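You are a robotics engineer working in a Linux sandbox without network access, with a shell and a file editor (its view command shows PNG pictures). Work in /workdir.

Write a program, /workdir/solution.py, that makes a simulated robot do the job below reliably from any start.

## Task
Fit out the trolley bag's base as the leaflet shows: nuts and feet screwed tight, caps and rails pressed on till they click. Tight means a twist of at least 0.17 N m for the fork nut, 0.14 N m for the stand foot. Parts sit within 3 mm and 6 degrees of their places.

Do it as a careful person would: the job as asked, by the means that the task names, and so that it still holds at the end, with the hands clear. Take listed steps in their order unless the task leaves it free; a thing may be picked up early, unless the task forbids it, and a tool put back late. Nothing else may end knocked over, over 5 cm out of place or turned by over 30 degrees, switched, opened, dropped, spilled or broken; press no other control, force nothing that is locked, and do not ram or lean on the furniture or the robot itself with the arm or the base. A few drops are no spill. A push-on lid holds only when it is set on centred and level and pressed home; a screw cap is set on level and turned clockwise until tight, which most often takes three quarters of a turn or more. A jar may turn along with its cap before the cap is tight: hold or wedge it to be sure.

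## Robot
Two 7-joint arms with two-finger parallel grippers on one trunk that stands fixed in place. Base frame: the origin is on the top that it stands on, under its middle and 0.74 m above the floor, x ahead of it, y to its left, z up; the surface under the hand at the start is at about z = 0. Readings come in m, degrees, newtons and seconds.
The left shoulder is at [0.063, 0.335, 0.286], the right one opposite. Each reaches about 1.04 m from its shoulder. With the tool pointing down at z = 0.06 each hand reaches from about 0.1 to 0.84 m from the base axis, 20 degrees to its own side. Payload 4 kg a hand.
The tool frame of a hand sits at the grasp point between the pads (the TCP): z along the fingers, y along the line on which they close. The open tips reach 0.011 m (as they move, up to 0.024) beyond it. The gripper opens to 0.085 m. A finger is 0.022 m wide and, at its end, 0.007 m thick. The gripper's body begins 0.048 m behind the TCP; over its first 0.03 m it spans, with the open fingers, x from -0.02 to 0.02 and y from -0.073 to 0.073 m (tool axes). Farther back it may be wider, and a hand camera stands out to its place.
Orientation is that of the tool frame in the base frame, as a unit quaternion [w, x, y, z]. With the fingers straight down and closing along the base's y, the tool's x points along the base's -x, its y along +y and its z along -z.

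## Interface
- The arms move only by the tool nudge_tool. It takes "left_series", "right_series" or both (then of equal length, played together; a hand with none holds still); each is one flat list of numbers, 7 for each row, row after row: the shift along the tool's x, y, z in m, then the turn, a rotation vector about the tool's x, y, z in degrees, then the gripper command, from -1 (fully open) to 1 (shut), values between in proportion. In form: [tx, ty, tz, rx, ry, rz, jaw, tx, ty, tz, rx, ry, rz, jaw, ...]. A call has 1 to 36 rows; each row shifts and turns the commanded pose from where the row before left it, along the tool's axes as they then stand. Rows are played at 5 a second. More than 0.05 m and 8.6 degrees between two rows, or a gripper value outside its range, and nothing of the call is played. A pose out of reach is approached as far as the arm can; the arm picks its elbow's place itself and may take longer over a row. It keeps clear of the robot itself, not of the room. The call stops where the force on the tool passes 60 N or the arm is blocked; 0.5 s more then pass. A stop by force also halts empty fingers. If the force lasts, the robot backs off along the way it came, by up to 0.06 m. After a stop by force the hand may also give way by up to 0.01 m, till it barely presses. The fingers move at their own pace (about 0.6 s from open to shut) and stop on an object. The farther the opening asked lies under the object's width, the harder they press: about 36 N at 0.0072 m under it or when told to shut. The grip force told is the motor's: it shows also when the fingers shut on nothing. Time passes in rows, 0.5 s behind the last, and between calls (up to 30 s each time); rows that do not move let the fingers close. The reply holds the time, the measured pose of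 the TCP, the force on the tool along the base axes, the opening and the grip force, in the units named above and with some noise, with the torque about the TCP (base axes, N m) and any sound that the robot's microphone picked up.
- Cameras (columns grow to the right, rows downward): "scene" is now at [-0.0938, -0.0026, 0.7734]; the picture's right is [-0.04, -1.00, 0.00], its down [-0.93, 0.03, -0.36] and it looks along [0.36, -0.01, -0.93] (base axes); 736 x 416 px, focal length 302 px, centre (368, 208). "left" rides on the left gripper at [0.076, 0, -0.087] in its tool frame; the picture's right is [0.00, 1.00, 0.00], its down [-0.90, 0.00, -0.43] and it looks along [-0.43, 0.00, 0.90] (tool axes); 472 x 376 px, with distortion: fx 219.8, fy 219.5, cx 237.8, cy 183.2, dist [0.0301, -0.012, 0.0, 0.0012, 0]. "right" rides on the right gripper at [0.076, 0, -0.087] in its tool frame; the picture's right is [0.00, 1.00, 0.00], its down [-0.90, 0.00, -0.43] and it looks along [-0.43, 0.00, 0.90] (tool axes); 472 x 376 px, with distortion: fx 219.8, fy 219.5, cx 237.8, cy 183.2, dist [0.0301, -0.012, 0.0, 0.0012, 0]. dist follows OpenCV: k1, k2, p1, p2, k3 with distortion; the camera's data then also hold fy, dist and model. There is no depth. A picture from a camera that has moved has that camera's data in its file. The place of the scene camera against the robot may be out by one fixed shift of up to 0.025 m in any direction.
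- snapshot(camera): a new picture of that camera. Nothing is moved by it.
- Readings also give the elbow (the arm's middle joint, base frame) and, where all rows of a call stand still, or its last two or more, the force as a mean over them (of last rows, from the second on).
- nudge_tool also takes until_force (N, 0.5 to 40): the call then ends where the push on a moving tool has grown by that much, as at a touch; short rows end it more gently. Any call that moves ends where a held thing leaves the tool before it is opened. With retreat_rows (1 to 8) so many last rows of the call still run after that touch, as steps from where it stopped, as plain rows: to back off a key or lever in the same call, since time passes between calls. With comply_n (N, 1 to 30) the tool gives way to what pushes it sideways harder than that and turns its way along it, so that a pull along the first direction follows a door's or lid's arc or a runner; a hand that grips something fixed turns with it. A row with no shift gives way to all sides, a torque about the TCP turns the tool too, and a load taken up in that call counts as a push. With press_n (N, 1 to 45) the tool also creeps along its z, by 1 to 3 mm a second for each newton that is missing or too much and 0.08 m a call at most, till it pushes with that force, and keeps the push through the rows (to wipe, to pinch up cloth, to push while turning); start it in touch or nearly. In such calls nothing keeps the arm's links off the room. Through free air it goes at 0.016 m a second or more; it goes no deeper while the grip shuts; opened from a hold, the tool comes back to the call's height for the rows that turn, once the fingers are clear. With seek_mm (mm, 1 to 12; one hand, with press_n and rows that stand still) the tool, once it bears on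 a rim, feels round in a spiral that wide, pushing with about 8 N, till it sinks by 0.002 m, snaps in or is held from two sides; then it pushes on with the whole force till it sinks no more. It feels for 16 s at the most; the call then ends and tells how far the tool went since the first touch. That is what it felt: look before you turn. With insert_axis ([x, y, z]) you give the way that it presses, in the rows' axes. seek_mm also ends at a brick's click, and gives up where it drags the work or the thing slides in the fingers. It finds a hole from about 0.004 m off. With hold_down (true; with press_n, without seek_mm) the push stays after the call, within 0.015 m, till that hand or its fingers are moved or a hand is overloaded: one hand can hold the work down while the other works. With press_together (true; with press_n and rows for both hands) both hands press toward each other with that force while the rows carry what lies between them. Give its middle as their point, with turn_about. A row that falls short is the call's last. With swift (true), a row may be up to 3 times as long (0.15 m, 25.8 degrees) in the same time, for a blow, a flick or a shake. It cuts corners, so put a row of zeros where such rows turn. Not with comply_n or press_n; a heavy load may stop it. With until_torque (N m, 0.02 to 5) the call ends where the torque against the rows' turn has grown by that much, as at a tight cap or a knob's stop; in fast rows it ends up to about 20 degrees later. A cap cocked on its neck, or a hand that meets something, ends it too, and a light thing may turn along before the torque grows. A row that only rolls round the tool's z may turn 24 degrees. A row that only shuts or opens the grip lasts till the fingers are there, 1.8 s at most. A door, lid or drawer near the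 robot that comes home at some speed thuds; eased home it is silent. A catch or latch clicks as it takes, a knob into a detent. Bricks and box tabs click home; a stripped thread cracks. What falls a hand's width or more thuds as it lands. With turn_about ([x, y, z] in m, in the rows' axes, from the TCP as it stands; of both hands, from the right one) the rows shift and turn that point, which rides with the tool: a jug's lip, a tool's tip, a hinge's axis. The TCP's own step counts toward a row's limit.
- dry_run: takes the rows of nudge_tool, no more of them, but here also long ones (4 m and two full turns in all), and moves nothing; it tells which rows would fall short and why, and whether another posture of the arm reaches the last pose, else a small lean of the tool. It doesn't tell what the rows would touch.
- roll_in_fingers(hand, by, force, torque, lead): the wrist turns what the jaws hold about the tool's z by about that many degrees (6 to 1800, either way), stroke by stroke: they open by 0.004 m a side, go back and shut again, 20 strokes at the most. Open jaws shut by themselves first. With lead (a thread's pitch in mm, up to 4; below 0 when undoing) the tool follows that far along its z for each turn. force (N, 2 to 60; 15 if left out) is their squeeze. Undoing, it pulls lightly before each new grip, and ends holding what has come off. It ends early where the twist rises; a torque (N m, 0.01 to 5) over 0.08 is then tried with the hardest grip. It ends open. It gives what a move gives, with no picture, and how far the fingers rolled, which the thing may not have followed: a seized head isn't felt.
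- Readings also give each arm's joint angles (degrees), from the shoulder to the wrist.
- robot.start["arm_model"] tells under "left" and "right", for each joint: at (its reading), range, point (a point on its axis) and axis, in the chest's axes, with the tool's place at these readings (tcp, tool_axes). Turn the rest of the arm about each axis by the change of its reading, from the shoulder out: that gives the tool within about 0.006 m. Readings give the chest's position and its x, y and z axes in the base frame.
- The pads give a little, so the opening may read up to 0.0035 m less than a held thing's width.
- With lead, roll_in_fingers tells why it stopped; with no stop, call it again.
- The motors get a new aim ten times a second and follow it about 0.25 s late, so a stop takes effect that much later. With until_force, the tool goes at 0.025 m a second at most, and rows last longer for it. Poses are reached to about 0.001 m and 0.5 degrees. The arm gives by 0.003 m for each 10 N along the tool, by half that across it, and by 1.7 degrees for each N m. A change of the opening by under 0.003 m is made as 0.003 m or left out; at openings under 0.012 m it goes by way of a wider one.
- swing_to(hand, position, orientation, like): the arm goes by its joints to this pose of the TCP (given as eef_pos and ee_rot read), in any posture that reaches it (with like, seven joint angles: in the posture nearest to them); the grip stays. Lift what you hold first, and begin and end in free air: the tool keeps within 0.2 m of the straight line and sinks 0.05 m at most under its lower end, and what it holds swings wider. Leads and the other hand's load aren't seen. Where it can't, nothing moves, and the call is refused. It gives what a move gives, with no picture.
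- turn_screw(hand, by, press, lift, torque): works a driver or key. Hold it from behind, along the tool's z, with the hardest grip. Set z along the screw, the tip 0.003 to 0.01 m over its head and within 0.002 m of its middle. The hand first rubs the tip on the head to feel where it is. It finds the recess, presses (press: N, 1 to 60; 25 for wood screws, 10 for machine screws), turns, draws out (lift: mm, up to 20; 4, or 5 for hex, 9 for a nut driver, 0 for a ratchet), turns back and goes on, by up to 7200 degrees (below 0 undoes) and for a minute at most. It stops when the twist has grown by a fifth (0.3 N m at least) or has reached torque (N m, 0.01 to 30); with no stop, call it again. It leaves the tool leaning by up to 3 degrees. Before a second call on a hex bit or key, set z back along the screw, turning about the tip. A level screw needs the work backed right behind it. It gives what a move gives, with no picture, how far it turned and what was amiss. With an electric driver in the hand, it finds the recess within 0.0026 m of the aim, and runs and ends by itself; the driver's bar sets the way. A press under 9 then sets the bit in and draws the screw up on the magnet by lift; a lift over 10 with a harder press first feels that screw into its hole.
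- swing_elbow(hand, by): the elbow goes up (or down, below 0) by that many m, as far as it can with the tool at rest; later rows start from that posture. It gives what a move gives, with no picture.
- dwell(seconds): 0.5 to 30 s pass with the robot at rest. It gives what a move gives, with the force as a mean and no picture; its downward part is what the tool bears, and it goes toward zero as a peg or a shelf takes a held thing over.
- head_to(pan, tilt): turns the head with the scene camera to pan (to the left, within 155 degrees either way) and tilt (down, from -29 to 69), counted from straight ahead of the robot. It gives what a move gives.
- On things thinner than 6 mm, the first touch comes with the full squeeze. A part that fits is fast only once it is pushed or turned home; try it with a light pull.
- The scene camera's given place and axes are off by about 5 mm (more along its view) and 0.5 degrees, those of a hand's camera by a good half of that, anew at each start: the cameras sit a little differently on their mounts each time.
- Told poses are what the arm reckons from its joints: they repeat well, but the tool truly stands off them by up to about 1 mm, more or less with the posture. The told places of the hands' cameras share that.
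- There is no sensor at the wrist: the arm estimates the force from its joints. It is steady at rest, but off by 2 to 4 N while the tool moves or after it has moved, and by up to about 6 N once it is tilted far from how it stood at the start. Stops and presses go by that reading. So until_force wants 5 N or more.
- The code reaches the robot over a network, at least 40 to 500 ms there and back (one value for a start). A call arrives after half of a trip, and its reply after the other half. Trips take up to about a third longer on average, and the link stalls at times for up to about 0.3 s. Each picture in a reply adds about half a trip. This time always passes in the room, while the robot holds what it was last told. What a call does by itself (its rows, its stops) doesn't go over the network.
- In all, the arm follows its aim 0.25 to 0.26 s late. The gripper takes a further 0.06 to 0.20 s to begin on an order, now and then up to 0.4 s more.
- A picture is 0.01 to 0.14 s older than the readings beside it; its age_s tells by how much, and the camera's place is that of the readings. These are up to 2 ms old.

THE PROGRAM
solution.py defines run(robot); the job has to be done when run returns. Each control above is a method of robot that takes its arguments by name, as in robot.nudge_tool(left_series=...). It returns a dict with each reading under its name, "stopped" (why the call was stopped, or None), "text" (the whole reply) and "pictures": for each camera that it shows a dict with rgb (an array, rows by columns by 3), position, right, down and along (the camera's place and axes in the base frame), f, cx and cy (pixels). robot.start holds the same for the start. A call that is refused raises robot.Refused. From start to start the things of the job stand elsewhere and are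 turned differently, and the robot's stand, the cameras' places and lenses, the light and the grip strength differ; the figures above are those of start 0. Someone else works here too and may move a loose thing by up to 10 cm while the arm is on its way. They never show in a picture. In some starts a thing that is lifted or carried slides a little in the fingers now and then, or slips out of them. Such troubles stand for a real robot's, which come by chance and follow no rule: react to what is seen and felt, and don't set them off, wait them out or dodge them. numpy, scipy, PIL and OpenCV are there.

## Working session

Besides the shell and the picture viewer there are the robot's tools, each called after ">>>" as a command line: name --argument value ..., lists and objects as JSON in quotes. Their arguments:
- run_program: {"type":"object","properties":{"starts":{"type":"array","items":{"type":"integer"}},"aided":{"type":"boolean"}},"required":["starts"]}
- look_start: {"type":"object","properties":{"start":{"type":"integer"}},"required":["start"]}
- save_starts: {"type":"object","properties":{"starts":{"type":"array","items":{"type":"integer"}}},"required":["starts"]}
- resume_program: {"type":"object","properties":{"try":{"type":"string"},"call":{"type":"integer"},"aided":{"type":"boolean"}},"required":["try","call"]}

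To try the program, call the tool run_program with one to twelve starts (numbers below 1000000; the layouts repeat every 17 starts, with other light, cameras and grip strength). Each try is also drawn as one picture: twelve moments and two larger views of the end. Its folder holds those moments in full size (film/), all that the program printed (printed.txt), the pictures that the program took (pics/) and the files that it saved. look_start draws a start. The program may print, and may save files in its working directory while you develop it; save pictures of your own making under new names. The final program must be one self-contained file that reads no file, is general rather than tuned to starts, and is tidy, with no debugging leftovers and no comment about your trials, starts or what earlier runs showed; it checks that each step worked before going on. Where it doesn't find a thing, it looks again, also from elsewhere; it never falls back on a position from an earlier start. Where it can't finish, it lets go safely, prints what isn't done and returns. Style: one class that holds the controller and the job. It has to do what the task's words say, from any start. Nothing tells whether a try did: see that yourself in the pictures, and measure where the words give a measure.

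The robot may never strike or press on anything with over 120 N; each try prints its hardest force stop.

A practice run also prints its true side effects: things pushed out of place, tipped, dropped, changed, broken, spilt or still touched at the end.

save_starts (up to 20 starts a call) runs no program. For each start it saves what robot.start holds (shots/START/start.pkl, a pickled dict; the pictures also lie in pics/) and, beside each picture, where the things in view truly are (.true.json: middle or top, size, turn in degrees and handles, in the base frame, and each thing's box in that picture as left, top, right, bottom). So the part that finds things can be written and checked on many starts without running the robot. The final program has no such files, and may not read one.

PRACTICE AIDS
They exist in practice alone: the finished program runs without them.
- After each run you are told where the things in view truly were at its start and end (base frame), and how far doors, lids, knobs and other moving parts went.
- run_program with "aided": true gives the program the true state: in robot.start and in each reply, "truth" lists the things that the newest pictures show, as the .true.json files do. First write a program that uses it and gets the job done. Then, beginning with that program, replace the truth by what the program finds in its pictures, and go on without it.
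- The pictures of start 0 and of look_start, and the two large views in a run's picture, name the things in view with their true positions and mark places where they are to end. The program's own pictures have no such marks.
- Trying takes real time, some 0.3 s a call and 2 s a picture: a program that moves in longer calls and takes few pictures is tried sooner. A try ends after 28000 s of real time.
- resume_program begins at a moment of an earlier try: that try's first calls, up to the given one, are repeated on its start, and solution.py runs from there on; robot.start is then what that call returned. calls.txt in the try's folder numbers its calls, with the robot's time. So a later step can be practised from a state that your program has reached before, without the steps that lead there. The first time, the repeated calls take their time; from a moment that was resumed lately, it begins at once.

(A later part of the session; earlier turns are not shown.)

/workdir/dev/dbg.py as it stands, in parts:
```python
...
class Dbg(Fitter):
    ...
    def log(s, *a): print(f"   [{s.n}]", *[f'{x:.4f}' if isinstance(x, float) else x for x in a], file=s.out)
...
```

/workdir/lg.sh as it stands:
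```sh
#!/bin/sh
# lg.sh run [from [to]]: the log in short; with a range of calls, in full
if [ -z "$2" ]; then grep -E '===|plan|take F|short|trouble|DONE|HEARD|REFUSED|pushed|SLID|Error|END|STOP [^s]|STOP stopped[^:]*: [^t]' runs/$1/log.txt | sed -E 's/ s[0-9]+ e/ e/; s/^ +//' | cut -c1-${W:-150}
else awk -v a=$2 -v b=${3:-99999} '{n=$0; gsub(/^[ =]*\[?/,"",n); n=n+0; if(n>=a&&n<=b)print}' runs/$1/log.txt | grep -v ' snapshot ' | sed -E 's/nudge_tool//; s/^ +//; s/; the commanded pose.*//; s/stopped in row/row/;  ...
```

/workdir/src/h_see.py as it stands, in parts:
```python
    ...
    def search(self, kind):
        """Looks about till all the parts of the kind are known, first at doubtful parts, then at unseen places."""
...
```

```bash
cd /workdir && W=200 ./lg.sh 016_start10 171 212; echo; W=200 ./lg.sh 016_start0 274 312
```

```text
[171]   pan share 0.8635 589.2517
[171]   pan [289.6  19.3  37.5] [-0.05  0.    0.39]
[171]   standoff [0.75 0.7  0.63 0.59 0.48 0.43 0.47 0.49] 76.5668
[171] confirm -0.0002 True
[171] DONE wheel R true-est [-0.4  0.3 -1. ] yaw-180.0 tilt90
=== [171] t703 cpu45 axle pin L try 1
[171] plan left axle pin[320 310  24]z0.02 s1804 e0.76 g0.9 cost5.5 lean1 w16 open32 rest None
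172 t706   l[347.5 -87.4 170.2] l1 y90 w50.4 F[ 0 -1  0]
173 t710 swing_to  l[368.5 344.1 153.1] l1 y-179 w50.4 F[ 0  0 -1] dq60 off1
175 t712   l[318.6 342.  146.2] l1 y-179 w50.4 F[ 0 -1  0]
176 t713   l[318.9 341.5  97.7] l1 y-179 w50.4 F[-1  0  2]
[177]   - stand foot[188 358  39]z1.00 s2328 e0.80 g1.6
[177]   + stand foot[190 357  41]z1.00 s5946 e0.79 g1.0 true-est [-1.1  1.2 -1.2] yaw163.0 tilt0
[177]   + axle pin[208 395   8]z0.03 s506 e0.43 g1.0 true-est [111.7 -87.4  19. ] yaw-180.0 tilt90
178 t717   l[321.  340.6  98.1] l0 y180 w31.7 F[ 1 -2  1]
179 t720  {'until_force': 6} l[320.6 340.4  42.7] l1 y180 w31.7 F[ 1 -1  0]
180 t722   l[320.4 340.4  42.6] l0 y180 w15.6 F[ 1 -1  0]
181 t724   l[319.6 340.4 152.6] l0 y180 w15.6 F[ 0 -1 -2] H[ 2.3  0.5 -3.6]t90
[181] take True
182 t726 swing_to  l[300.3 212.9 151.8] l0 y180 w15.6 F[ 0 -1 -1] dq30 off1 H[ 1.8  0.3 -3.5]t90
[183]   held share [0.68 0.73 0.58 0.58] 151.4136
[183]   held [-0.6 -0.7  0. ] [ 0.   -0.11 -0.11] true-est [-1.  -2.4  3.6] yaw177.0 tilt90
[183]   pan share 0.8482 539.2994
[183]   pan [290.4  19.9  37.2] [-0.05  0.1   0.37]
184 t728   l[350.6 216.6 152.3] l0 y-180 w15.6 F[1 0 0] H[ 1.6  0.8 -3.1]t90
185 t730   l[350.7 216.1  91.1] l0 y-180 w15.6 F[ 1  0 -1] H[ 2.1 -0.  -3.3]t90
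[186]   held share [0.64 0.65 0.5  0.55] 150.6203
[186]   held [-1.  -0.5 -0.1] [ 0.   -0.23 -0.12] true-est [-1.4 -3.1  4.3] yaw177.0 tilt90
[186]   pan share 0.8143 1003.9073
[186]   pan [290.5  19.8  37.3] [-0.04  0.2   0.41]
[186] aim [0.35 0.16 0.09] None
187 t731   l[350.7 212.7  91.5] l0 y-180 w15.6 F[ 1 -1 -1] H[ 1.7  1.  -3.9]t90
188 t733  {'until_force': 6} l[350.9 211.3  91.5] l0 y-179 w15.6 F[ 1  0 -1] H[ 2.3  0.3 -4. ]t90 STOP row 3: touch
[188] short 0.0515
189 t734   l[351.2 212.4  91.2] l0 y-180 w15.6 F[ 2  0 -1] H[ 2.3  0.3 -4.1]t90
[190]   held share [0.59 0.66 0.58 0.54] 157.6633
[190]   held [-0.5 -0.2 -0. ] [ 0.   -0.6  -0.31] true-est [-0.6 -2.8  4.2] yaw180.0 tilt90
[190]   pan share 0.6154 1038.4567
[190]   pan [291.1  19.2  37.4] [-0.15  0.32  0.32]
[190] aim [0.35 0.16 0.09] None
191 t736   l[352.2 211.8  91.1] l1 y180 w15.6 F[ 1 -2  0] H[ 1.5 -0.1 -3.8]t90
192 t737  {'until_force': 6} l[351.8 211.3  90.9] l1 y180 w15.6 F[ 0 -1 -1] H[ 2.1  0.7 -4.1]t89 STOP row 3: touch
[192] short 0.0514
193 t738   l[352.1 212.6  90.9] l1 y180 w15.6 F[ 0 -1 -1] H[ 1.4  0.  -4. ]t89
[194]   held share [0.58 0.65 0.58 0.54] 157.2704
[194]   held [-0.5 -0.1 -0.1] [-0.    0.32  0.61] true-est [ 0.  -1.9  3.9] yaw-176.0 tilt89
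[194]   pan share 0.5709 1038.5714
[194]   pan [291.3  19.1  36.9] [-0.18  0.17  0.26]
[194] aim [0.35 0.16 0.09] None
195 t740   l[352.7 212.8  92.3] l0 y-179 w15.6 F[ 0 -1  1] H[ 1.8  0.1 -3.2]t90
196 t741  {'until_force': 6} l[352.1 211.1  91.9] l0 y-179 w15.6 F[0 0 0] H[ 2.1  0.5 -3.6]t90 STOP row 3: touch
[196] short 0.0517
197 t742   l[352.1 212.1  91.6] l0 y-179 w15.6 F[ 0 -2  1] H[ 2.1  0.5 -3.9]t90
[198]   held share [0.64 0.66 0.6  0.61] 151.1633
[198]   held [-0.7 -0.2 -0.1] [-0.   -0.17  0.69] true-est [-0.5 -2.8  3.8] yaw-179.0 tilt90
[198]   pan share 0.6374 1033.8787
[198]   pan [291.4  19.4  36.9] [-0.09  0.16  0.35]
[198] aim [0.35 0.16 0.09] None
199 t744   l[352.3 212.1  89.5] l0 y-179 w15.6 F[ 1 -1  0] H[ 2.1  0.7 -4. ]t90
200 t748  {'until_force': 6} l[352.6 162.2  88.7] l0 y-179 w15.6 F[-1  4 -1] H[ 2.2 -0.  -3.7]t91
[200] short 0.0026
201 t750   l[352.9 212.9  89.3] l0 y-179 w15.6 F[-1 -2 -1] H[ 1.8  0.4 -3.9]t91
[201] trouble the axle pin doesn't go into its place
202 t751   l[352.5 213.1 152.9] l0 y-179 w15.6 F[ 1  0 -1] H[ 2.  -0.  -3.3]t91
203 t753 swing_to  l[338.4  46.1 151.8] l0 y150 w15.6 F[-1 -1 -1] dq25 off1 H[ 1.5  0.4 -3.5]t91
[204]   held share [0.58 0.62 0.49 0.65] 150.9629
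[204]   SLID [-1.2 -1.1 10.4] [ 0.   -2.23  0.02] true-est [-2.6 -1.6 14.6] yaw146.0 tilt91
205 t756   l[339.   46.6  89.6] l0 y150 w15.6 F[1 1 1] H[  2.9   0.9 -13.8]t91
206 t757  {'until_force': 6} l[339.2  46.6  64.5] l0 y151 w15.6 F[ 0 -1  1] H[  3.    1.2 -13.9]t91
207 t758   l[339.2  46.6  64.4] l0 y151 w31.9 F[ 0 -1  1]
208 t760   l[339.3  46.5 119.6] l0 y151 w31.9 F[0 0 1]
209 t761   l[339.3  46.5 119.2] l0 y151 w40.1 F[0 0 1]
210 t763   l[339.1  46.7 174.5] l0 y151 w40.1 F[0 0 1]
=== [210] t763 cpu50 axle pin L try 2
[210] plan left axle pin[334  33  45]z0.00 s0 e1.00 ginf cost3.4 lean0 w16 open32 rest None
211 t764   l[338.9  46.6 173.9] l0 y151 w49.9 F[0 0 1]
212 t766 swing_to  l[275.4  38.5 174.1] l0 y143 w49.9 F[ 0 -1  0] dq9 off0

[274]   pan share 0.7423 452.0118
[274]   pan [289.7 -81.9  37.3] [-0.06  0.05 -0.17]
[274]   standoff [0.64 0.58 0.26 0.3  0.19 0.28 0.16 0.2 ] 40.6062
[274] confirm 0.0005 True
[274] DONE axle pin L true-est [-0.1  1.6 -0. ] yaw180.0 tilt90
=== [274] t798 cpu54 axle pin R try 1
[274] plan right axle pin[ 320 -368   26]z-0.01 s1926 e0.69 g0.8 cost5.2 lean1 w16 open32 rest None
275 t800   r[353.4  57.1 148.5] l2 y0 w50.4 F[ 0  1 -1]
276 t804 swing_to  r[ 369.3 -398.9  156.4] l1 y-1 w50.4 F[ 1 -1  0] dq63 off1
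278 t805   r[ 319.5 -398.   146.3] l1 y-1 w50.4 F[1 0 1]
279 t807   r[ 319.3 -398.1  100.4] l1 y-1 w50.4 F[0 0 0]
[280]   - stand foot[ 235 -288   40]z1.00 s4383 e0.76 g1.3
[280]   - handle cap[ 227 -356   16]z1.00 s462 e0.67 g1.4
[280]   + stand foot[ 235 -289   40]z1.00 s9688 e0.74 g0.8 true-est [-0.4  0.8 -0.3] yaw-95.0 tilt0
[280]   + handle cap[ 227 -356   16]z1.00 s1131 e0.65 g0.9 true-est [0.4 0.3 0.4] yaw-14.0 tilt0
281 t810   r[ 319.5 -397.8   98.6] l2 y0 w32.5 F[0 0 0]
282 t813  {'until_force': 6} r[ 319.7 -399.9   43. ] l2 y0 w32.5 F[-1 -1 -1]
283 t814   r[ 319.6 -399.9   42.9] l2 y0 w15.7 F[-1 -1 -1]
284 t816   r[ 319.4 -399.3  152.7] l2 y0 w15.7 F[ 0 -1  1] H[ 1.8  0.7 -4.7]t90
[284] take True
285 t818 swing_to  r[ 301.2 -275.5  152.1] l0 y-0 w15.7 F[1 0 0] dq25 off3 H[ 2.5  0.7 -4.4]t88
[286]   held share [0.67 0.67 0.45 0.59] 157.9458
[286]   held [-0.9 -0.4 -0.3] [-0.   -1.28  0.31] true-est [1.  2.4 4.5] yaw-9.0 tilt88
[286]   pan share 0.7240 564.9113
[286]   pan [289.4 -81.7  36.9] [-0.02 -0.1  -0.03]
287 t819   r[ 351.6 -277.9  151.6] l1 y0 w15.7 F[-1  0  0] H[ 1.6  0.6 -4.3]t87
288 t821   r[ 352.  -277.7   90.7] l1 y0 w15.7 F[ 2 -1  2] H[ 1.4  0.2 -4.2]t87
[289]   held share [0.6  0.65 0.56 0.56] 165.9451
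[289]   held [-1.   0.2 -0.1] [-0.01 -1.18  0.88] true-est [-0.3  2.3  4.4] yaw-13.0 tilt87
[289]   pan share 0.7152 1048.8871
[289]   pan [289.2 -81.6  36.7] [ 0.04 -0.08  0.05]
[289] aim [ 0.35 -0.22  0.09] None
290 t822   r[ 351.1 -274.6   91.1] l1 y1 w15.7 F[ 1 -2  1] H[ 2.3  0.4 -4.7]t87
291 t824  {'until_force': 6} r[ 351.2 -271.1   91.1] l1 y1 w15.7 F[ 0 -2  0] H[ 1.8  0.2 -4.7]t87 STOP row 4: touch
[291] short 0.0496
292 t824   r[ 351.3 -274.7   91.1] l1 y1 w15.7 F[ 1 -1  0] H[ 1.4  0.1 -4.8]t87
[293]   held share [0.62 0.61 0.46 0.43] 158.1836
[293]   held [-1.  -0.5 -0.2] [-0.   -1.1   0.05] true-est [0.6 2.4 4.9] yaw-14.0 tilt87
[293]   pan share 0.5075 1032.8153
[293]   pan [291.1 -80.6  37.1] [ 0.13  0.05 -0.88]
[293] aim [ 0.35 -0.22  0.09] None
294 t826   r[ 351.3 -274.6   91. ] l1 y-1 w15.7 F[ 0 -1  0] H[ 1.3  0.3 -4.9]t87
295 t827  {'until_force': 6} r[ 351.1 -270.8   90.9] l1 y-1 w15.7 F[ 2 -1 -1] H[ 1.5  0.5 -5. ]t87 STOP row 4: touch
[295] short 0.0493
296 t828   r[ 351.  -274.2   90.8] l1 y-1 w15.7 F[1 0 0] H[ 1.9  0.6 -5. ]t87
[297]   held share [0.63 0.55 0.44 0.48] 158.2135
[297]   held [-1.  -0.4 -0.1] [-0.01 -0.96  0.13] true-est [1.  2.9 5.2] yaw-17.0 tilt87
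[297]   pan share 0.4541 1020.4157
[297]   pan [289.9 -81.5  36.8] [-0.04  0.02 -0.28]
[297] aim [ 0.35 -0.22  0.09] None
298 t830   r[ 351.3 -274.5   92.9] l1 y-0 w15.7 F[1 0 0] H[ 2.2  0.6 -4.9]t87
299 t831  {'until_force': 6} r[ 351.1 -270.5   92.5] l1 y-0 w15.7 F[1 1 0] H[ 2.2  0.8 -5.3]t86 STOP row 4: touch
[299] short 0.0490
300 t832   r[ 351.1 -274.9   92.6] l1 y-0 w15.7 F[ 1  1 -1] H[ 1.6  0.8 -5.3]t86
[301]   held share [0.64 0.61 0.45 0.45] 157.0694
[301]   held [-1.  -0.8 -0.2] [-0.   -0.92 -0.14] true-est [1.6 2.6 5.4] yaw-18.0 tilt86
[301]   pan share 0.4946 1035.1709
[301]   pan [289.4 -81.7  36.9] [ 0.   -0.07 -0.02]
[301] aim [ 0.35 -0.22  0.09] None
302 t833   r[ 352.1 -274.9   89.3] l1 y-0 w15.7 F[2 0 0] H[ 1.6  0.8 -4.6]t86
303 t835  {'until_force': 6} r[ 352.2 -269.5   89.4] l1 y-0 w15.7 F[ 2 -2  0] H[ 2.2  0.7 -4.4]t86 STOP row 4: touch
[303] short 0.0480
304 t836   r[ 351.6 -273.9   89.7] l1 y-0 w15.7 F[ 1 -1  0] H[ 1.6  0.3 -5.2]t86
[304] trouble the axle pin doesn't go into its place
305 t837   r[ 351.9 -274.5  153. ] l1 y-0 w15.7 F[-1 -1  0] H[ 1.3  1.  -4.9]t86
306 t839 swing_to  r[ 440.6 -112.9  151.8] l0 y-0 w15.7 F[ 1 -1  1] dq25 off2 H[ 1.9  0.2 -4.7]t87
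[307]   held share [0.65 0.7  0.58 0.55] 165.4368
[307]   held [-1.2 -0.1 -0.3] [-0.   -0.77  0.28] true-est [0.3 3.1 4.6] yaw-13.0 tilt87
308 t841   r[ 439.9 -113.1   60.6] l0 y-0 w15.7 F[-1  0  0] H[ 3.3 -0.  -4.8]t87
309 t843  {'until_force': 6} r[ 439.9 -113.1   35.7] l0 y-0 w15.7 F[1 0 0] H[ 3.3 -0.  -4.7]t87
310 t844   r[ 439.9 -113.1   35.7] l0 y-0 w32.5 F[0 0 0]
311 t845   r[ 439.5 -113.3   91.4] l0 y-0 w32.5 F[ 0 -2  0]
312 t847   r[ 439.5 -113.3   91.1] l0 y-0 w40.3 F[ 0 -2  0]
```

```bash
cd /workdir && W=190 ./lg.sh 016_start9 92 104; echo; W=190 ./lg.sh 016_start9 315 327; echo;  W=190 ./lg.sh 016_start10 413 425; echo; W=190 ./lg.sh 016_start10 512 524
```

```text
[92]   pan share 0.7961 731.4261
[92]   pan [290.6  20.7  37. ] [-0.15 -0.08  0.3 ]
[92]   standoff [0.81 0.84 0.85 0.34 0.36 0.36 0.35 0.33] 89.5596
[92] confirm 0.0003 True
[92] DONE fork nut L true-est [-0.  -0.7  0. ] yaw117.0 tilt0
=== [92] t393 cpu29 fork nut R try 1
[92] plan left fork nut[ 127 -248    8]z1.00 s718 e0.79 g1.5 cost4.4 lean8 w25 open41 rest [-0. -0. -1.]
93 t396   l[270.  580.3 329.9] l0 y30 w50.4 F[ 2 -2  0]
94 t397   r[297.8 128.6 148.6] l1 y-129 w41.0 F[0 0 0]
95 t403 swing_to  r[ 269.8 -580.1  329.5] l0 y150 w41.0 F[ 1  1 -1] dq113 off10
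96 t410 swing_to  l[  91.  -210.1  146.3] l8 y-27 w50.4 F[ 0 -1  0] dq124 off1
98 t411   l[ 132.3 -239.4  147. ] l8 y-27 w50.4 F[-1 -1  1]
99 t413   l[ 132.2 -239.4   81.6] l8 y-27 w50.4 F[-1 -1  2]
[100]   - axle cap[ 268 -291   25]z-0.02 s740 e0.83 g1.5
[100]   - stand foot[ 125 -140   31]z1.00 s2124 e0.75 g1.5
[100]   - fork nut[ 126 -247    8]z1.00 s702 e0.81 g1.5
[100]   + axle cap[ 268 -291   26]z-0.04 s2668 e0.79 g0.9 true-est [-0.6  0.6  0.4] yaw0.0 tilt90
[100]   + stand foot[ 125 -140   31]z1.00 s10397 e0.68 g0.6 true-est [0.  0.1 0.3] yaw39.0 tilt0
[100]   + fork nut[ 126 -247    9]z1.00 s1622 e0.77 g0.8 true-est [-0.7 -0.9 -1.1] yaw93.0 tilt0
101 t415   l[ 130.6 -238.5   83.6] l8 y-30 w41.0 F[-1 -2  1]
102 t418  {'until_force': 6} l[ 126.1 -244.9   28.5] l8 y-30 w41.0 F[ 0 -2  2]
103 t419   l[ 127.3 -244.8   28.6] l8 y-30 w24.5 F[ 0 -2  2]
104 t421   l[ 126.9 -244.4  134.2] l8 y-30 w0.0 F[ 0 -1  0] H[ 22.  -41.4 104.2]t180 STOP row 5: the held thing left the tool
[104] trouble the fork nut slipped out of the fingers
=== [104] t421 cpu32 fork nut R try 2

[315]   pan share 0.8363 757.6957
[315]   pan [289.1  20.7  37.1] [ 0.   -0.05  0.12]
[315]   standoff [0.82 0.78 0.54 0.55 0.29 0.35 0.37 0.24] 53.8245
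[315] confirm 0.0004 True
[315] DONE axle cap L true-est [ 0.  -1.3 -0. ] yaw180.0 tilt90
=== [315] t736 cpu68 axle cap R try 1
[315] plan left axle cap[267 332  27]z-0.02 s712 e0.61 g1.0 cost4.2 lean15 w18 open34 rest None
316 t738   l[351.  127.  137.5] l0 y-90 w50.0 F[0 0 0]
317 t739   l[351.2 126.8 146.5] l0 y-90 w50.0 F[-1 -1 -1]
318 t742 swing_to  l[349.2 322.3 153.6] l15 y-1 w50.0 F[-2 -2  2] dq55 off2
320 t744   l[286.8 324.6 153.5] l15 y-1 w50.0 F[ 1 -2  1]
321 t745   l[287.2 324.9 101.2] l15 y-1 w50.0 F[-1 -2  2]
323 t746   l[286.9 323.3 100.7] l15 y-1 w33.8 F[ 0 -1  1]
324 t750  {'until_force': 6} l[272.9 324.8  48.3] l15 y-1 w33.8 F[-2 -2  1]
325 t751   l[273.  324.8  48.6] l15 y-1 w17.6 F[-2 -1  2]
326 t752   l[272.8 324.6 154.2] l15 y-1 w17.6 F[ 0 -1  1] H[-1.3  0.   1.4]t90
[326] take True
327 t756 swing_to  l[349.1 126.4 154.2] l6 y-109 w0.0 F[-1  0  1] dq65 off59 H[106.2  20.  114.5]t87 STOP stopped: the held thing left the tool
[327] trouble the axle cap slipped out of the fingers
=== [327] t756 cpu69 axle cap R try 2

[413]   pan share 0.7628 802.8593
[413]   pan [290.5  21.6  37.4] [-0.11  0.1  -0.02]
[413]   standoff [0.86 0.8  0.82 0.78 0.63 0.47 0.38 0.35] 161.4511
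[413] confirm -0.0004 True
[413] DONE skid rail L true-est [-0.5 -0.6  0.5] yaw90.0 tilt0
=== [413] t1289 cpu70 skid rail R try 1
[413] plan left skid rail[351 406  16]z0.99 s5285 e0.67 g0.8 cost3.4 lean9 w18 open34 rest None
414 t1291   l[323.4  64.1 148.9] l0 y-90 w33.6 F[ 2 -1  0]
415 t1292   l[323.4  64.2 148.5] l0 y-90 w49.7 F[ 2 -1  0]
416 t1296 swing_to  l[301.  412.7 148.1] l9 y16 w49.7 F[1 0 1] dq73 off1
418 t1298   l[349.9 417.4 147.2] l9 y16 w49.7 F[ 0 -2  0]
419 t1299   l[349.6 417.1  91.6] l9 y16 w49.7 F[0 0 0]
421 t1301   l[350.2 418.4  93.3] l9 y16 w33.6 F[-1  0  1]
422 t1304  {'until_force': 6} l[350.2 410.5  38.6] l9 y16 w33.6 F[ 1 -1  2]
423 t1306   l[350.1 410.4  38.7] l8 y16 w18.0 F[ 1 -1  1]
424 t1308   l[350.6 410.2 162.4] l8 y16 w18.0 F[1 0 0] H[-0.1  0.3  0.2]t10
[424] take True
425 t1310 swing_to  l[392.8 290.6 160.2] l5 y-22 w0.0 F[1 0 0] dq23 off46 H[ 19.2  -6.2 118.7]t0 STOP stopped: the held thing left the tool
[425] trouble the skid rail slipped out of the fingers
=== [425] t1310 cpu71 skid rail R try 2

512 t1455   l[ 421.5 -198.6   92.1] l22 y-0 w32.9 F[-1 -3  2]
=== [512] t1455 cpu85 handle cap L try 2
[512] plan left handle cap[ 420 -229   16]z1.00 s0 e1.00 ginf cost0.8 lean0 w17 open33 rest None
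513 t1457   l[ 420.7 -198.5  150.9] l22 y-0 w32.9 F[0 0 0]
514 t1458   l[ 420.7 -198.7  151.2] l22 y-0 w50.9 F[0 0 1]
515 t1460 swing_to  l[ 385.1 -193.4  146.7] l0 y-45 w50.9 F[ 1 -1 -1] dq28 off0
517 t1462   l[ 420.3 -228.8  145.1] l0 y-45 w50.9 F[0 0 0]
518 t1464   l[ 420.4 -228.8   91.1] l0 y-45 w50.9 F[ 2 -1  1]
[519]   - handle cap[ 420 -228   16]z1.00 s496 e0.80 ginf
[519]   + handle cap[ 420 -229   15]z1.00 s1118 e0.75 g0.8 true-est [-261.8  514.    -7.5] yaw-60.0 tilt86
520 t1466   l[ 420.3 -228.6   90.9] l0 y-44 w32.9 F[ 1 -1  1]
521 t1469  {'until_force': 6} l[ 419.5 -228.6   34.9] l0 y-44 w32.9 F[ 2 -2  0]
522 t1471   l[ 420.1 -228.9   35.6] l0 y-44 w16.8 F[ 1 -1  1]
523 t1472   l[ 419.8 -228.8  152.3] l0 y-44 w16.8 F[ 1 -1 -1] H[ 184.1 -547.   122.2]t86
[523] take True
524 t1475 swing_to  l[ 393.6 -142.3  164.3] l0 y-28 w0.0 F[-1 -2 -1] dq28 off50 H[ 265.5 -410.8  132.4]t86 HEARD: THUD STOP stopped: the held thing left the tool
[524] trouble the handle cap slipped out of the fingers
=== [524] t1475 cpu86 handle cap L try 3
```

```bash
cd /workdir && python3 - <<'E'
import glob,re,collections
R=collections.defaultdict(list)
for d in sorted(glob.glob('runs/016*')):
    L=open(d+'/log.txt').read().split('\n')
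    for i,l in enumerate(L):
        if ' confirm ' in l and 'standoff' in L[i-1]:
            a=[float(x) for x in re.search(r'\[([\d. ]+)\] [\d.]+$',L[i-1])[1].split()]
            m=re.search(r'DONE (.*) [LR] (.*)',L[i+1])
            R[m[1]].append((a[0],max(a),l.split()[2],m[2][9:40]))
for k,v in R.items():
    print(k,len(v),'min share0',min(x[0] for x in v))
    for x in v:
        if x[1]-x[0]>0.05 or x[0]<0.4: print('    ',x)
E
```

```text
Traceback (most recent call last):
  File "<stdin>", line 9, in <module>
TypeError: 'NoneType' object is not subscriptable
```

```bash
cd /workdir && python3 - <<'E'
import glob,re,collections
R=collections.defaultdict(list)
for d in sorted(glob.glob('runs/016*')):
    L=open(d+'/log.txt').read().split('\n')
    for i,l in enumerate(L):
        if ' confirm ' in l and 'standoff' in L[i-1]:
            a=[float(x) for x in re.search(r'\[([\d. ]+)\] [\d.]+$',L[i-1])[1].split()]
            m=next((m for k in L[i+1:i+9] if (m:=re.search(r'DONE (.*) [LR] ?(.*)',k))))
            R[m[1]].append((a[0],max(a),l.split()[2],m[2][9:40]))
for k,v in R.items():
    print(k,len(v),'min share0',min(x[0] for x in v))
    for x in v:
        if x[1]-x[0]>0.05 or x[0]<0.4: print('    ',x)
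E
```

```text
wheel fork 24 min share0 0.73
fork nut 22 min share0 0.73
wheel 35 min share0 0.51
     (0.52, 0.61, '0.0139', '[ 0.5  1.  -1. ] yaw-179.0 tilt')
     (0.57, 0.65, '0.0059', '[-0.1 -0.3 -1. ] yaw0.0 tilt90')
     (0.57, 0.64, '0.0058', '[ 0.8  0.8 -1. ] yaw180.0 tilt9')
     (0.59, 0.69, '0.0059', '[-0.6 -0.8 -1. ] yaw179.0 tilt9')
     (0.51, 0.62, '0.0059', '[-0.3 -1.2 -1. ] yaw0.0 tilt90')
     (0.54, 0.61, '0.0059', '[-0.  -0.2 -1. ] yaw0.0 tilt90')
     (0.53, 0.67, '0.0060', '[-0.3 -0.2 -1. ] yaw0.0 tilt90')
     (0.6, 0.65, '-0.0001', '[-0.2 -0.6 -1. ] yaw0.0 tilt90')
     (0.56, 0.62, '0.0060', '[-0.2 -0.9 -1. ] yaw0.0 tilt90')
     (0.62, 0.7, '0.0059', '[ 1.1 -1.  -1. ] yaw0.0 tilt90')
     (0.58, 0.67, '0.0060', '[ 0.9  0.3 -1. ] yaw180.0 tilt9')
     (0.6, 0.68, '0.0060', '[ 0.7  0.4 -1. ] yaw180.0 tilt9')
axle pin 38 min share0 0.39
     (0.54, 0.65, '0.0021', '[-0.3  0.6 -0. ] yaw180.0 tilt9')
     (0.48, 0.63, '0.0021', '[-1.5 -2.7 -0. ] yaw-1.0 tilt90')
     (0.49, 0.65, '0.0038', '[-0.2 -4.2 -0. ] yaw179.0 tilt9')
     (0.5, 0.57, '0.0038', '[-0.7 -4.2 -0. ] yaw0.0 tilt90')
     (0.77, 0.84, '0.0014', '[-0.1  1.6 -0. ] yaw-179.0 tilt')
     (0.39, 0.65, '0.0037', '[ 0.1 -2.7 -0. ] yaw-1.0 tilt90')
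     (0.65, 0.77, '0.0018', '[-0.6  1.4 -0. ] yaw-179.0 tilt')
     (0.54, 0.75, '0.0038', '[ 0.5 -4.1 -0. ] yaw0.0 tilt90')
axle cap 20 min share0 0.24
     (0.27, 0.3, 'None', '[ -3.  -16.7 -27. ] yaw-108.0 t')
     (0.27, 0.33, '0.0006', '[ -3.3 -16.4 -27. ] yaw-108.0 t')
     (0.3, 0.36, '0.0006', '[ -3.  -16.5 -27. ] yaw-108.0 t')
     (0.24, 0.32, '0.0006', '[ -3.  -16.1 -27. ] yaw-108.0 t')
stand foot 22 min share0 0.74
grab handle 12 min share0 0.73
     (0.76, 0.84, '0.0010', '[-0.5 -0.7  0.2] yaw-90.0 tilt0')
handle cap 25 min share0 0.62
     (0.72, 0.8, '0.0036', '[0.4 1.  1.1] yaw134.0 tilt0')
     (0.62, 0.75, '0.0051', '[0.6 0.3 1.1] yaw130.0 tilt0')
     (0.64, 0.75, '0.0049', '[ 1.  -0.2  1.1] yaw127.0 tilt0')
     (0.65, 0.72, '0.0036', '[ 1.  -0.5  1.1] yaw121.0 tilt0')
     (0.66, 0.75, '0.0036', '[1.  0.4 1.1] yaw169.0 tilt0')
     (0.74, 0.8, '0.0035', '[-1.1 94.4  1.1] yaw90.0 tilt0')
     (0.79, 0.85, '0.0034', '[-0.5  0.2  1.1] yaw94.0 tilt0')
     (0.76, 0.82, '0.0036', '[0.6 0.2 1.1] yaw55.0 tilt0')
     (0.74, 0.81, '0.0051', '[ 0.7 95.4  1.1] yaw165.0 tilt0')
     (0.72, 0.78, '0.0033', '[ 1.3 95.5  1.1] yaw165.0 tilt0')
     (0.71, 0.78, '0.0034', '[-0.5 -0.6  1.1] yaw63.0 tilt0')
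skid rail 21 min share0 0.67
```

```bash
cd /workdir && for d in runs/016*; do grep -B1 ' pushed ' $d/log.txt | grep -v '^--' | paste - - | sed -E 's/ +/ /g' | cut -c1-110; done | head -50; W=200 ./lg.sh 016_start16 275 312
```

```text
 [379] standoff [0.43 0.7 0.57 0.26 0.22 0.25 0.17 0.21] 63.9807	 [379] pushed 0.0024
 [258] standoff [0.42 0.61 0.65 0.52 0.3 0.37 0.28 0.22] 61.3568	 [258] pushed 0.0042
 [294] standoff [0.33 0.32 0.34 0.33 0.46 0.67 0.4 0.31] 61.3766	 [294] pushed 0.0093
 [336] standoff [0.35 0.54 0.66 0.42 0.37 0.38 0.26 0.16] 44.4993	 [336] pushed 0.0039
 [309] standoff [0.27 0.32 0.26 0.43 0.55 0.81 0.58 0.31] 65.4349	 [309] pushed 0.0098
 [355] standoff [0.32 0.35 0.32 0.45 0.79 0.66 0.43 0.28] 64.2205	 [355] pushed 0.0088
 [385] standoff [0.38 0.5 0.76 0.4 0.37 0.39 0.35 0.16] 45.7887	 [385] pushed 0.0031
 [296] standoff [0.17 0.31 0.43 0.59 0.36 0.37 0.3 0.17] 65.5015	 [296] pushed 0.0059
 [334] standoff [0.35 0.51 0.71 0.62 0.31 0.34 0.33 0.16] 63.8541	 [334] pushed 0.0048
 [284] standoff [0.5 0.59 0.51 0.35 0.29 0.35 0.27 0.12] 64.5318	 [284] pushed 0.0023
 [320] standoff [0.29 0.4 0.36 0.63 0.77 0.67 0.37 0.29] 44.5555	 [320] pushed 0.0076
 [362] standoff [0.19 0.33 0.34 0.36 0.58 0.75 0.41 0.35] 46.2768	 [362] pushed 0.0093
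 [404] standoff [0.48 0.57 0.65 0.38 0.33 0.31 0.25 0.27] 63.2590	 [404] pushed 0.0039
 [260] standoff [0.37 0.37 0.35 0.52 0.82 0.51 0.43 0.31] 63.9725	 [260] pushed 0.0073
 [303] standoff [0.2 0.3 0.33 0.38 0.67 0.56 0.46 0.3 ] 46.0859	 [303] pushed 0.0082
 [346] standoff [0.57 0.6 0.6 0.32 0.28 0.25 0.27 0.23] 63.2122	 [346] pushed 0.0005
 [382] standoff [0.27 0.43 0.51 0.63 0.36 0.34 0.28 0.24] 45.1839	 [382] pushed 0.0051
 [375] standoff [0.15 0.26 0.3 0.37 0.4 0.7 0.62 0.38] 63.6426	 [375] pushed 0.0109
 [418] standoff [0.29 0.28 0.32 0.36 0.56 0.79 0.5 0.37] 62.4226	 [418] pushed 0.0102
 [461] standoff [0.24 0.29 0.27 0.36 0.46 0.76 0.58 0.4 ] 62.8381	 [461] pushed 0.0108
 [504] standoff [0.19 0.31 0.35 0.38 0.47 0.81 0.63 0.41] 45.8620	 [504] pushed 0.0102
 [264] standoff [0.41 0.62 0.81 0.54 0.42 0.4 0.21 0.13] 67.1172	 [264] pushed 0.0038
 [300] standoff [0.63 0.68 0.74 0.37 0.31 0.35 0.31 0.19] 66.7082	 [300] pushed 0.0037
 [345] standoff [0.33 0.38 0.38 0.51 0.8 0.51 0.42 0.27] 64.5861	 [345] pushed 0.0073
 [391] standoff [0.52 0.52 0.59 0.31 0.26 0.32 0.29 0.16] 64.3340	 [391] pushed 0.0042
 [427] standoff [0.51 0.51 0.64 0.45 0.27 0.28 0.2 0.13] 62.7067	 [427] pushed 0.0042
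 [285] standoff [0.31 0.3 0.39 0.59 0.64 0.74 0.42 0.3 ] 66.1156	 [285] pushed 0.0099
 [328] standoff [0.3 0.38 0.34 0.52 0.73 0.64 0.46 0.43] 65.3859	 [328] pushed 0.0082
 [371] standoff [0.47 0.72 0.63 0.28 0.25 0.26 0.26 0.24] 65.1296	 [371] pushed 0.0022
 [407] standoff [0.38 0.51 0.67 0.52 0.39 0.36 0.29 0.24] 46.4358	 [407] pushed 0.0041
 [258] standoff [0.42 0.4 0.43 0.58 0.73 0.49 0.44 0.28] 65.6919	 [258] pushed 0.0083
 [301] standoff [0.67 0.73 0.6 0.35 0.32 0.32 0.21 0.14] 64.8954	 [301] pushed 0.0018
 [369] standoff [0.34 0.45 0.46 0.82 0.56 0.4 0.3 0.25] 47.7700	 [369] pushed 0.0065
 [412] standoff [0.39 0.62 0.6 0.53 0.39 0.38 0.29 0.22] 47.5830	 [412] pushed 0.0026
[275]   pan share 0.7741 434.6040
[275]   pan [239.8  71.4  37.4] [0.01 0.07 0.27]
[275]   standoff [0.65 0.59 0.38 0.44 0.2  0.22 0.25 0.17] 39.1489
[275] confirm 0.0004 True
[275] DONE axle pin R true-est [-0.2 -0.3 -0. ] yaw-180.0 tilt90
=== [275] t692 cpu54 axle cap L try 1
[275] plan left axle cap[ 217 -240   26]z0.01 s1152 e0.66 g0.9 cost2.1 lean0 w18 open34 rest None
276 t694   l[302.5 -68.5 146.9] l0 y-180 w50.4 F[ 1 -1 -1]
277 t696 swing_to  l[ 266.8 -233.4  157. ] l0 y-179 w50.4 F[1 0 2] dq33 off1
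279 t698   l[ 216.8 -233.9  146.6] l0 y-179 w50.4 F[ 0 -2  0]
280 t699   l[ 216.6 -234.4  101.9] l0 y-179 w50.4 F[1 0 2]
[281]   - fork nut[ 111 -292   12]z0.03 s695 e0.64 g1.4
[281]   + fork nut[ 114 -291   12]z0.01 s1737 e0.64 g0.9 true-est [-1.  -0.1 -0.4] yaw-78.0 tilt90
282 t701   l[ 216.9 -234.5  102.4] l0 y-179 w34.3 F[ 1 -1  1]
283 t704  {'until_force': 6} l[ 216.6 -234.    46.9] l0 y-179 w34.3 F[-2 -1  2]
284 t705   l[ 216.4 -234.4   47.9] l0 y-179 w17.5 F[-2 -2  2]
285 t707   l[ 216.4 -233.8  156.6] l0 y-179 w17.5 F[ 0 -1 -1] H[ 0.2  0.6 -1.1]t90
[285] take True
286 t715 swing_to  l[251.6 130.8 155.8] l0 y0 w17.5 F[ 0 -3  2] dq149 off2 H[-0.8  0.4 -0.9]t90
[287]   held share [0.67 0.74 0.35 0.32] 106.2784
[287]   SLID [-1.6  0.4  1.3] [0.   1.25 0.07] true-est [0.  0.8 2.4] yaw-180.0 tilt90
[287]   pan share 0.8119 776.2935
[287]   pan [239.3  71.5  37. ] [ 0.11 -0.08  0.01]
288 t717   l[301.1  88.1 156.7] l1 y0 w17.5 F[-1  2  0] H[ 0.8 -0.5 -2.6]t89
289 t719   l[301.3  87.9  77.2] l1 y0 w17.5 F[0 0 2] H[ 1.  -0.7 -2.1]t89
290 t721  {'until_force': 6} l[301.4  88.1  67. ] l1 y0 w17.5 F[-3  0  2] H[ 0.8 -0.8 -2.3]t90 STOP row 7: touch
291 t722   l[301.6  87.5  99.8] l1 y0 w17.5 F[-2  0  0] H[ 1.4 -0.1 -2.5]t89
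292 t723   l[301.2 130.5  95.4] l1 y0 w17.5 F[ 0 -2  0] H[ 1.5 -0.6 -1.9]t89
[293]   held share [0.74 0.76 0.33 0.28] 106.5536
[293]   held [-0.8 -0.2  0.1] [0.01 0.03 0.14] true-est [-0.5  1.3  3. ] yaw177.0 tilt89
[293]   pan share 0.7134 1565.7995
[293]   pan [239.3  71.   37.3] [ 0.1   0.12 -0.07]
[293] aim [0.3  0.15 0.1 ] 0.0924
294 t725   l[301.2 133.3  92. ] l1 y0 w17.5 F[-1 -1  0] H[ 0.6 -0.6 -2.3]t90
295 t726  {'until_force': 6} l[301.6 147.   92.9] l1 y0 w17.5 F[-1 -3  0] H[ 0.9 -0.1 -2.4]t89
[295] short 0.0012
[295]   pan share 0.7446 1462.5868
[295]   pan [239.3  71.   37.3] [ 0.11  0.1  -0.07]
[296]   standoff [0.17 0.31 0.43 0.59 0.36 0.37 0.3  0.17] 65.5015
[296] pushed 0.0059
297 t728   l[301.8 147.6  92.8] l1 y-0 w25.9 F[-2 -1  1]
298 t730   l[301.5 148.7 148.2] l1 y-0 w25.9 F[-1 -1 -1]
299 t731   l[301.7 148.6 148. ] l1 y-0 w85.1 F[-1 -1 -1]
300 t736 swing_to  l[301.8 126.6 191.7] l0 y-90 w85.1 F[-1 -1 -1] dq83 off4
[301]   pan share 0.7723 703.4508
[301]   pan [239.2  71.6  37. ] [ 0.02  0.08 -0.03]
302 t739   l[301.6 178.1 137. ] l0 y-90 w85.1 F[ 2  0 -1]
[303]   pan share 0.7445 1471.2256
[303]   pan [239.2  71.3  37.4] [ 0.15 -0.02 -0.1 ]
304 t740   l[301.9 176.6 137.2] l0 y-90 w85.1 F[ 2 -1 -1]
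305 t743  {'until_force': 6} l[301.3 176.6  82. ] l0 y-90 w85.1 F[ 1 -1  2]
306 t744   l[301.3 176.7  82.1] l0 y-90 w72.4 F[0 0 2]
307 t746   l[300.9 179.2  82.4] l0 y-90 w62.6 F[0 5 2]
308 t746   l[300.8 179.3  82.6] l0 y-90 w62.6 F[0 4 1]
309 t748   l[300.8 179.3  82.6] l1 y-90 w84.7 F[-1 -1 -1]
310 t750   l[301.4 176.9 138.3] l0 y-90 w84.7 F[-1  1 -2]
[311]   pan share 0.7653 766.5180
[311]   pan [238.8  70.3  36.8] [ 0.1   0.03 -0.08]
[311]   standoff [0.27 0.3  0.21 0.19 0.23 0.22 0.17 0.12] 48.0016
[311] confirm None False
[311]   + axle cap[298 135  45]z-1.00 s534 e0.76 g0.9 true-est [-0.3 -1.  -0.4] yaw-108.0 tilt180
[311] NOT DONE axle cap L true-est [ -3.  -16.7 -27. ] yaw-108.0 tilt180
=== [311] t750 cpu58 axle cap L try 2
[311] plan left axle cap[216 381  26]z0.02 s628 e0.59 g1.0 cost5.6 lean15 w18 open34 rest None
312 t752   l[301.3 177.  137.8] l0 y-90 w50.0 F[-1  1 -2]
```

```bash
cd /workdir && for d in runs/016*; do grep -A45 ' pushed 0.00[0-5]' $d/log.txt | grep -B1 -A1 'SNAP' | grep -o 'w[0-9.]* F\[[^]]*\]\( HEARD\)\?' | tr '\n' ' '; echo; done; W=200 ./lg.sh 016_start3 483 530
```

```text
w72.4 F[1 0 1] w68.9 F[1 2 3] HEARD w84.7 F[ 0 -1  1] 
w72.5 F[ 0  1 -1] w68.7 F[1 3 3] HEARD w84.7 F[1 0 0] w72.5 F[1 0 0] w68.7 F[ 2 -1  2] HEARD w84.7 F[0 0 1] 

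w72.0 F[ 2 -1 -2] w68.8 F[ 2 -3  0] HEARD w85.1 F[ 2 -1 -2] 

w71.9 F[ 0 -3  0] w68.6 F[1 0 3] HEARD w84.8 F[1 1 1] w71.9 F[ 1 -1  0] w68.6 F[ 1 -4  2] HEARD w84.8 F[ 1 -1 -2] 
w72.2 F[ 1 -1  1] w68.8 F[ 1 -2  4] HEARD w84.7 F[ 1 -2  1] w72.2 F[ 1 -2  0] w68.8 F[ 1 -2  2] HEARD w84.7 F[1 0 1] 

w72.4 F[1 0 3] w68.9 F[1 2 4] HEARD w84.7 F[1 0 2] w72.4 F[0 0 2] w68.9 F[ 0 -2  4] HEARD w85.1 F[-1  0  0] 
w72.5 F[ 0  0 -1] w68.8 F[0 3 0] HEARD w85.1 F[ 0  1 -2] w72.5 F[-1 -1  1] w68.8 F[ 0 -3  3] HEARD w85.1 F[ 0 -1  0] 
w72.0 F[ 1 -1 -1] w68.8 F[1 2 1] HEARD w84.8 F[ 1  0 -2] w72.3 F[ 2  0 -1] w68.8 F[ 1 -2  3] HEARD w84.8 F[0 0 0] 
w72.4 F[ 0 -2  2] w68.8 F[0 0 4] HEARD w85.0 F[ 0 -2  2] w72.4 F[-1  0  2] w68.8 F[ 0 -1  2] HEARD w85.0 F[-2 -1  1] 
[483]   pan share 0.7720 841.7704
[483]   pan [289.8 221.2  37.1] [0.03 0.02 0.01]
[483]   standoff [0.83 0.79 0.81 0.7  0.62 0.49 0.41 0.37] 166.1237
[483] confirm 0.0001 True
[483] DONE skid rail L true-est [-0.8 -1.2  0.5] yaw90.0 tilt0
=== [483] t1413 cpu61 skid rail R try 1
[483] plan left skid rail[521 606  11]z0.01 s1595 e0.55 g0.9 cost15.3 lean7 w17 open33 rest [-0. -0. -1.]
484 t1417   l[323.  263.3 148.6] l0 y-90 w34.0 F[1 0 0]
485 t1418   l[322.7 263.3 148.6] l0 y-90 w50.0 F[1 0 0]
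486 t1421 swing_to  l[468.5 622.2 147.1] l7 y1 w50.0 F[ 0 -1  0] dq50 off1
[487]   - handle cap[237 595  17]z0.00 s148 e0.45 g1.7
488 t1423   l[519.8 616.6 146.8] l7 y1 w50.0 F[1 0 0]
489 t1424   l[520.  616.3  92.8] l7 y1 w50.0 F[ 0 -2  2]
491 t1426   l[521.  616.5  90.5] l7 y1 w33.3 F[0 0 2]
492 t1429  {'until_force': 6} l[521.3 609.3  35.6] l7 y1 w33.3 F[1 0 1]
493 t1430   l[521.3 609.1  35.9] l7 y1 w16.6 F[1 0 2]
494 t1432   l[520.6 610.  161.5] l7 y1 w16.6 F[ 0 -1  0] H[-0.6  0.2 -0.6]t90
[494] take True
495 t1433   l[520.8 609.5 210.5] l7 y1 w16.6 F[ 0 -1  0] H[-0.1  0.  -0.7]t90
496 t1434   l[520.2 608.8 281. ] l7 y1 w16.6 F[ 0 -1  0] H[-0.4  0.6 -0.2]t90
497 t1438 swing_to  l[419.8 300.  319.5] l0 y-90 w16.6 F[1 0 0] dq50 off2 H[ 0.3 -0.1 -0.9]t90
498 t1444 swing_to  l[ 404.2 -117.   160.9] l45 y-38 w16.6 F[ 2 -2  4] dq98 off1 H[ 0.2 -0.2 -1. ]t45
[499]   held share [0.72 0.71 0.72 0.63] 168.3967
[499]   held [-0.2 -0.1  0.1] [-0.15 -0.46  0.05] true-est [-0.4 -0.1  0.7] yaw153.0 tilt45
500 t1446   l[ 404.3 -116.7   69.5] l45 y-37 w16.6 F[ 1 -1  3] H[ 0.2 -0.6 -0.6]t45
501 t1448  {'until_force': 6} l[ 404.2 -117.3   45.4] l45 y-37 w16.6 F[ 1 -2  3] H[ 0.   0.3 -1.1]t45
502 t1449   l[ 404.2 -117.4   45. ] l45 y-37 w32.9 F[ 2 -3  4]
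503 t1450   l[373.5 -92.7  84.9] l45 y-37 w32.9 F[ 2 -2  2]
=== [503] t1450 cpu65 skid rail R try 2
[503] plan left skid rail[ 419 -129   17]z1.00 s0 e1.00 ginf cost2.9 lean0 w18 open34 rest None
504 t1452   l[373.1 -93.3 159.2] l45 y-37 w32.9 F[ 2 -2  2]
505 t1453   l[373.3 -93.4 159.4] l45 y-37 w50.0 F[ 2 -2  2]
506 t1454   l[373.2 -93.3 163.5] l45 y-37 w50.0 F[ 1 -2  1]
507 t1459 swing_to  l[ 376.2 -103.8  150.2] l0 y-31 w50.0 F[0 0 1] dq87 off2
[508]   - skid rail[ 419 -129   17]z1.00 s0 e1.00 ginf
[508]   + skid rail[ 426 -131   17]z0.01 s1694 e0.69 g1.1 true-est [-1.2 -1.1  0.6] yaw170.0 tilt90
[508] take False
=== [508] t1459 cpu65 skid rail R try 3
[508] plan left skid rail[ 426 -131   17]z0.01 s1694 e0.69 g1.1 cost14.5 lean7 w17 open33 rest [-0. -0. -1.]
509 t1463   l[ 376.1 -103.4  149.7] l0 y-31 w50.0 F[0 0 1]
510 t1465 swing_to  l[ 372.5 -120.8  152.7] l7 y-30 w50.0 F[1 0 1] dq10 off1
512 t1466   l[ 420.5 -139.8  147.4] l7 y-30 w50.0 F[1 0 0]
513 t1468   l[ 420.4 -139.4   99. ] l7 y-30 w50.0 F[0 0 2]
515 t1470   l[ 420.3 -139.8  100.3] l7 y-30 w32.9 F[0 0 1]
516 t1473  {'until_force': 6} l[ 424.3 -133.5   45.6] l7 y-30 w32.9 F[ 1 -2  2]
517 t1474   l[ 424.2 -133.4   45.3] l7 y-30 w17.0 F[ 1 -1  1]
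518 t1476   l[ 424.  -133.3  161.3] l7 y-30 w16.6 F[ 1 -1  0] H[-1.8 -0.  -0.1]t90
[518] take True
[518] REFUSED swing_to it found no way there; nothing moved
[518] REFUSED swing_to it found no way there; nothing moved
519 t1477   l[ 424.4 -133.   211.4] l7 y-30 w16.6 F[ 0 -1  0] H[-0.9  0.1  0.1]t90
[519] REFUSED swing_to it found no way there; nothing moved
[519] REFUSED swing_to it found no way there; nothing moved
520 t1482 swing_to  l[ 401.9 -121.6  210.5] l45 y-23 w16.6 F[ 1 -2  2] dq71 off4 H[-1.1 -0.3 -0.2]t46
521 t1483   l[ 402.  -120.2  160.7] l45 y-22 w16.6 F[ 2 -1  3] H[-1.6 -0.4 -0. ]t46
[522]   held share [0.61 0.61 0.57 0.57] 183.4017
[522]   held [-0.2 -0.  -0.5] [ 0.05 -1.74 -0.31] true-est [-1.5 -1.4  0.4] yaw148.0 tilt46
523 t1485   l[ 401.7 -121.6   70.1] l45 y-22 w16.6 F[ 3 -2  3] H[-1.1  0.1  0.1]t46
524 t1487  {'until_force': 6} l[ 401.8 -121.8   45.8] l45 y-22 w16.6 F[ 3 -2  3] H[-0.9 -0.5  0.5]t46
525 t1488   l[ 401.6 -121.6   45.6] l45 y-22 w32.9 F[ 1 -2  4]
526 t1490   l[ 366.  -106.5   84. ] l45 y-23 w32.9 F[ 1 -2  3]
=== [526] t1490 cpu69 skid rail R try 4
[526] plan left skid rail[ 419 -129   17]z1.00 s0 e1.00 ginf cost2.2 lean0 w18 open34 rest None
527 t1492   l[ 366.1 -106.6  159.1] l45 y-22 w32.9 F[ 2 -2  2]
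528 t1493   l[ 366.3 -106.7  158.9] l45 y-22 w50.0 F[ 1 -2  2]
529 t1494   l[ 366.3 -106.8  163. ] l45 y-22 w50.0 F[ 2 -2  2]
530 t1498 swing_to  l[ 376.4 -103.1  149.5] l0 y-31 w50.0 F[ 1 -1  0] dq64 off2
```

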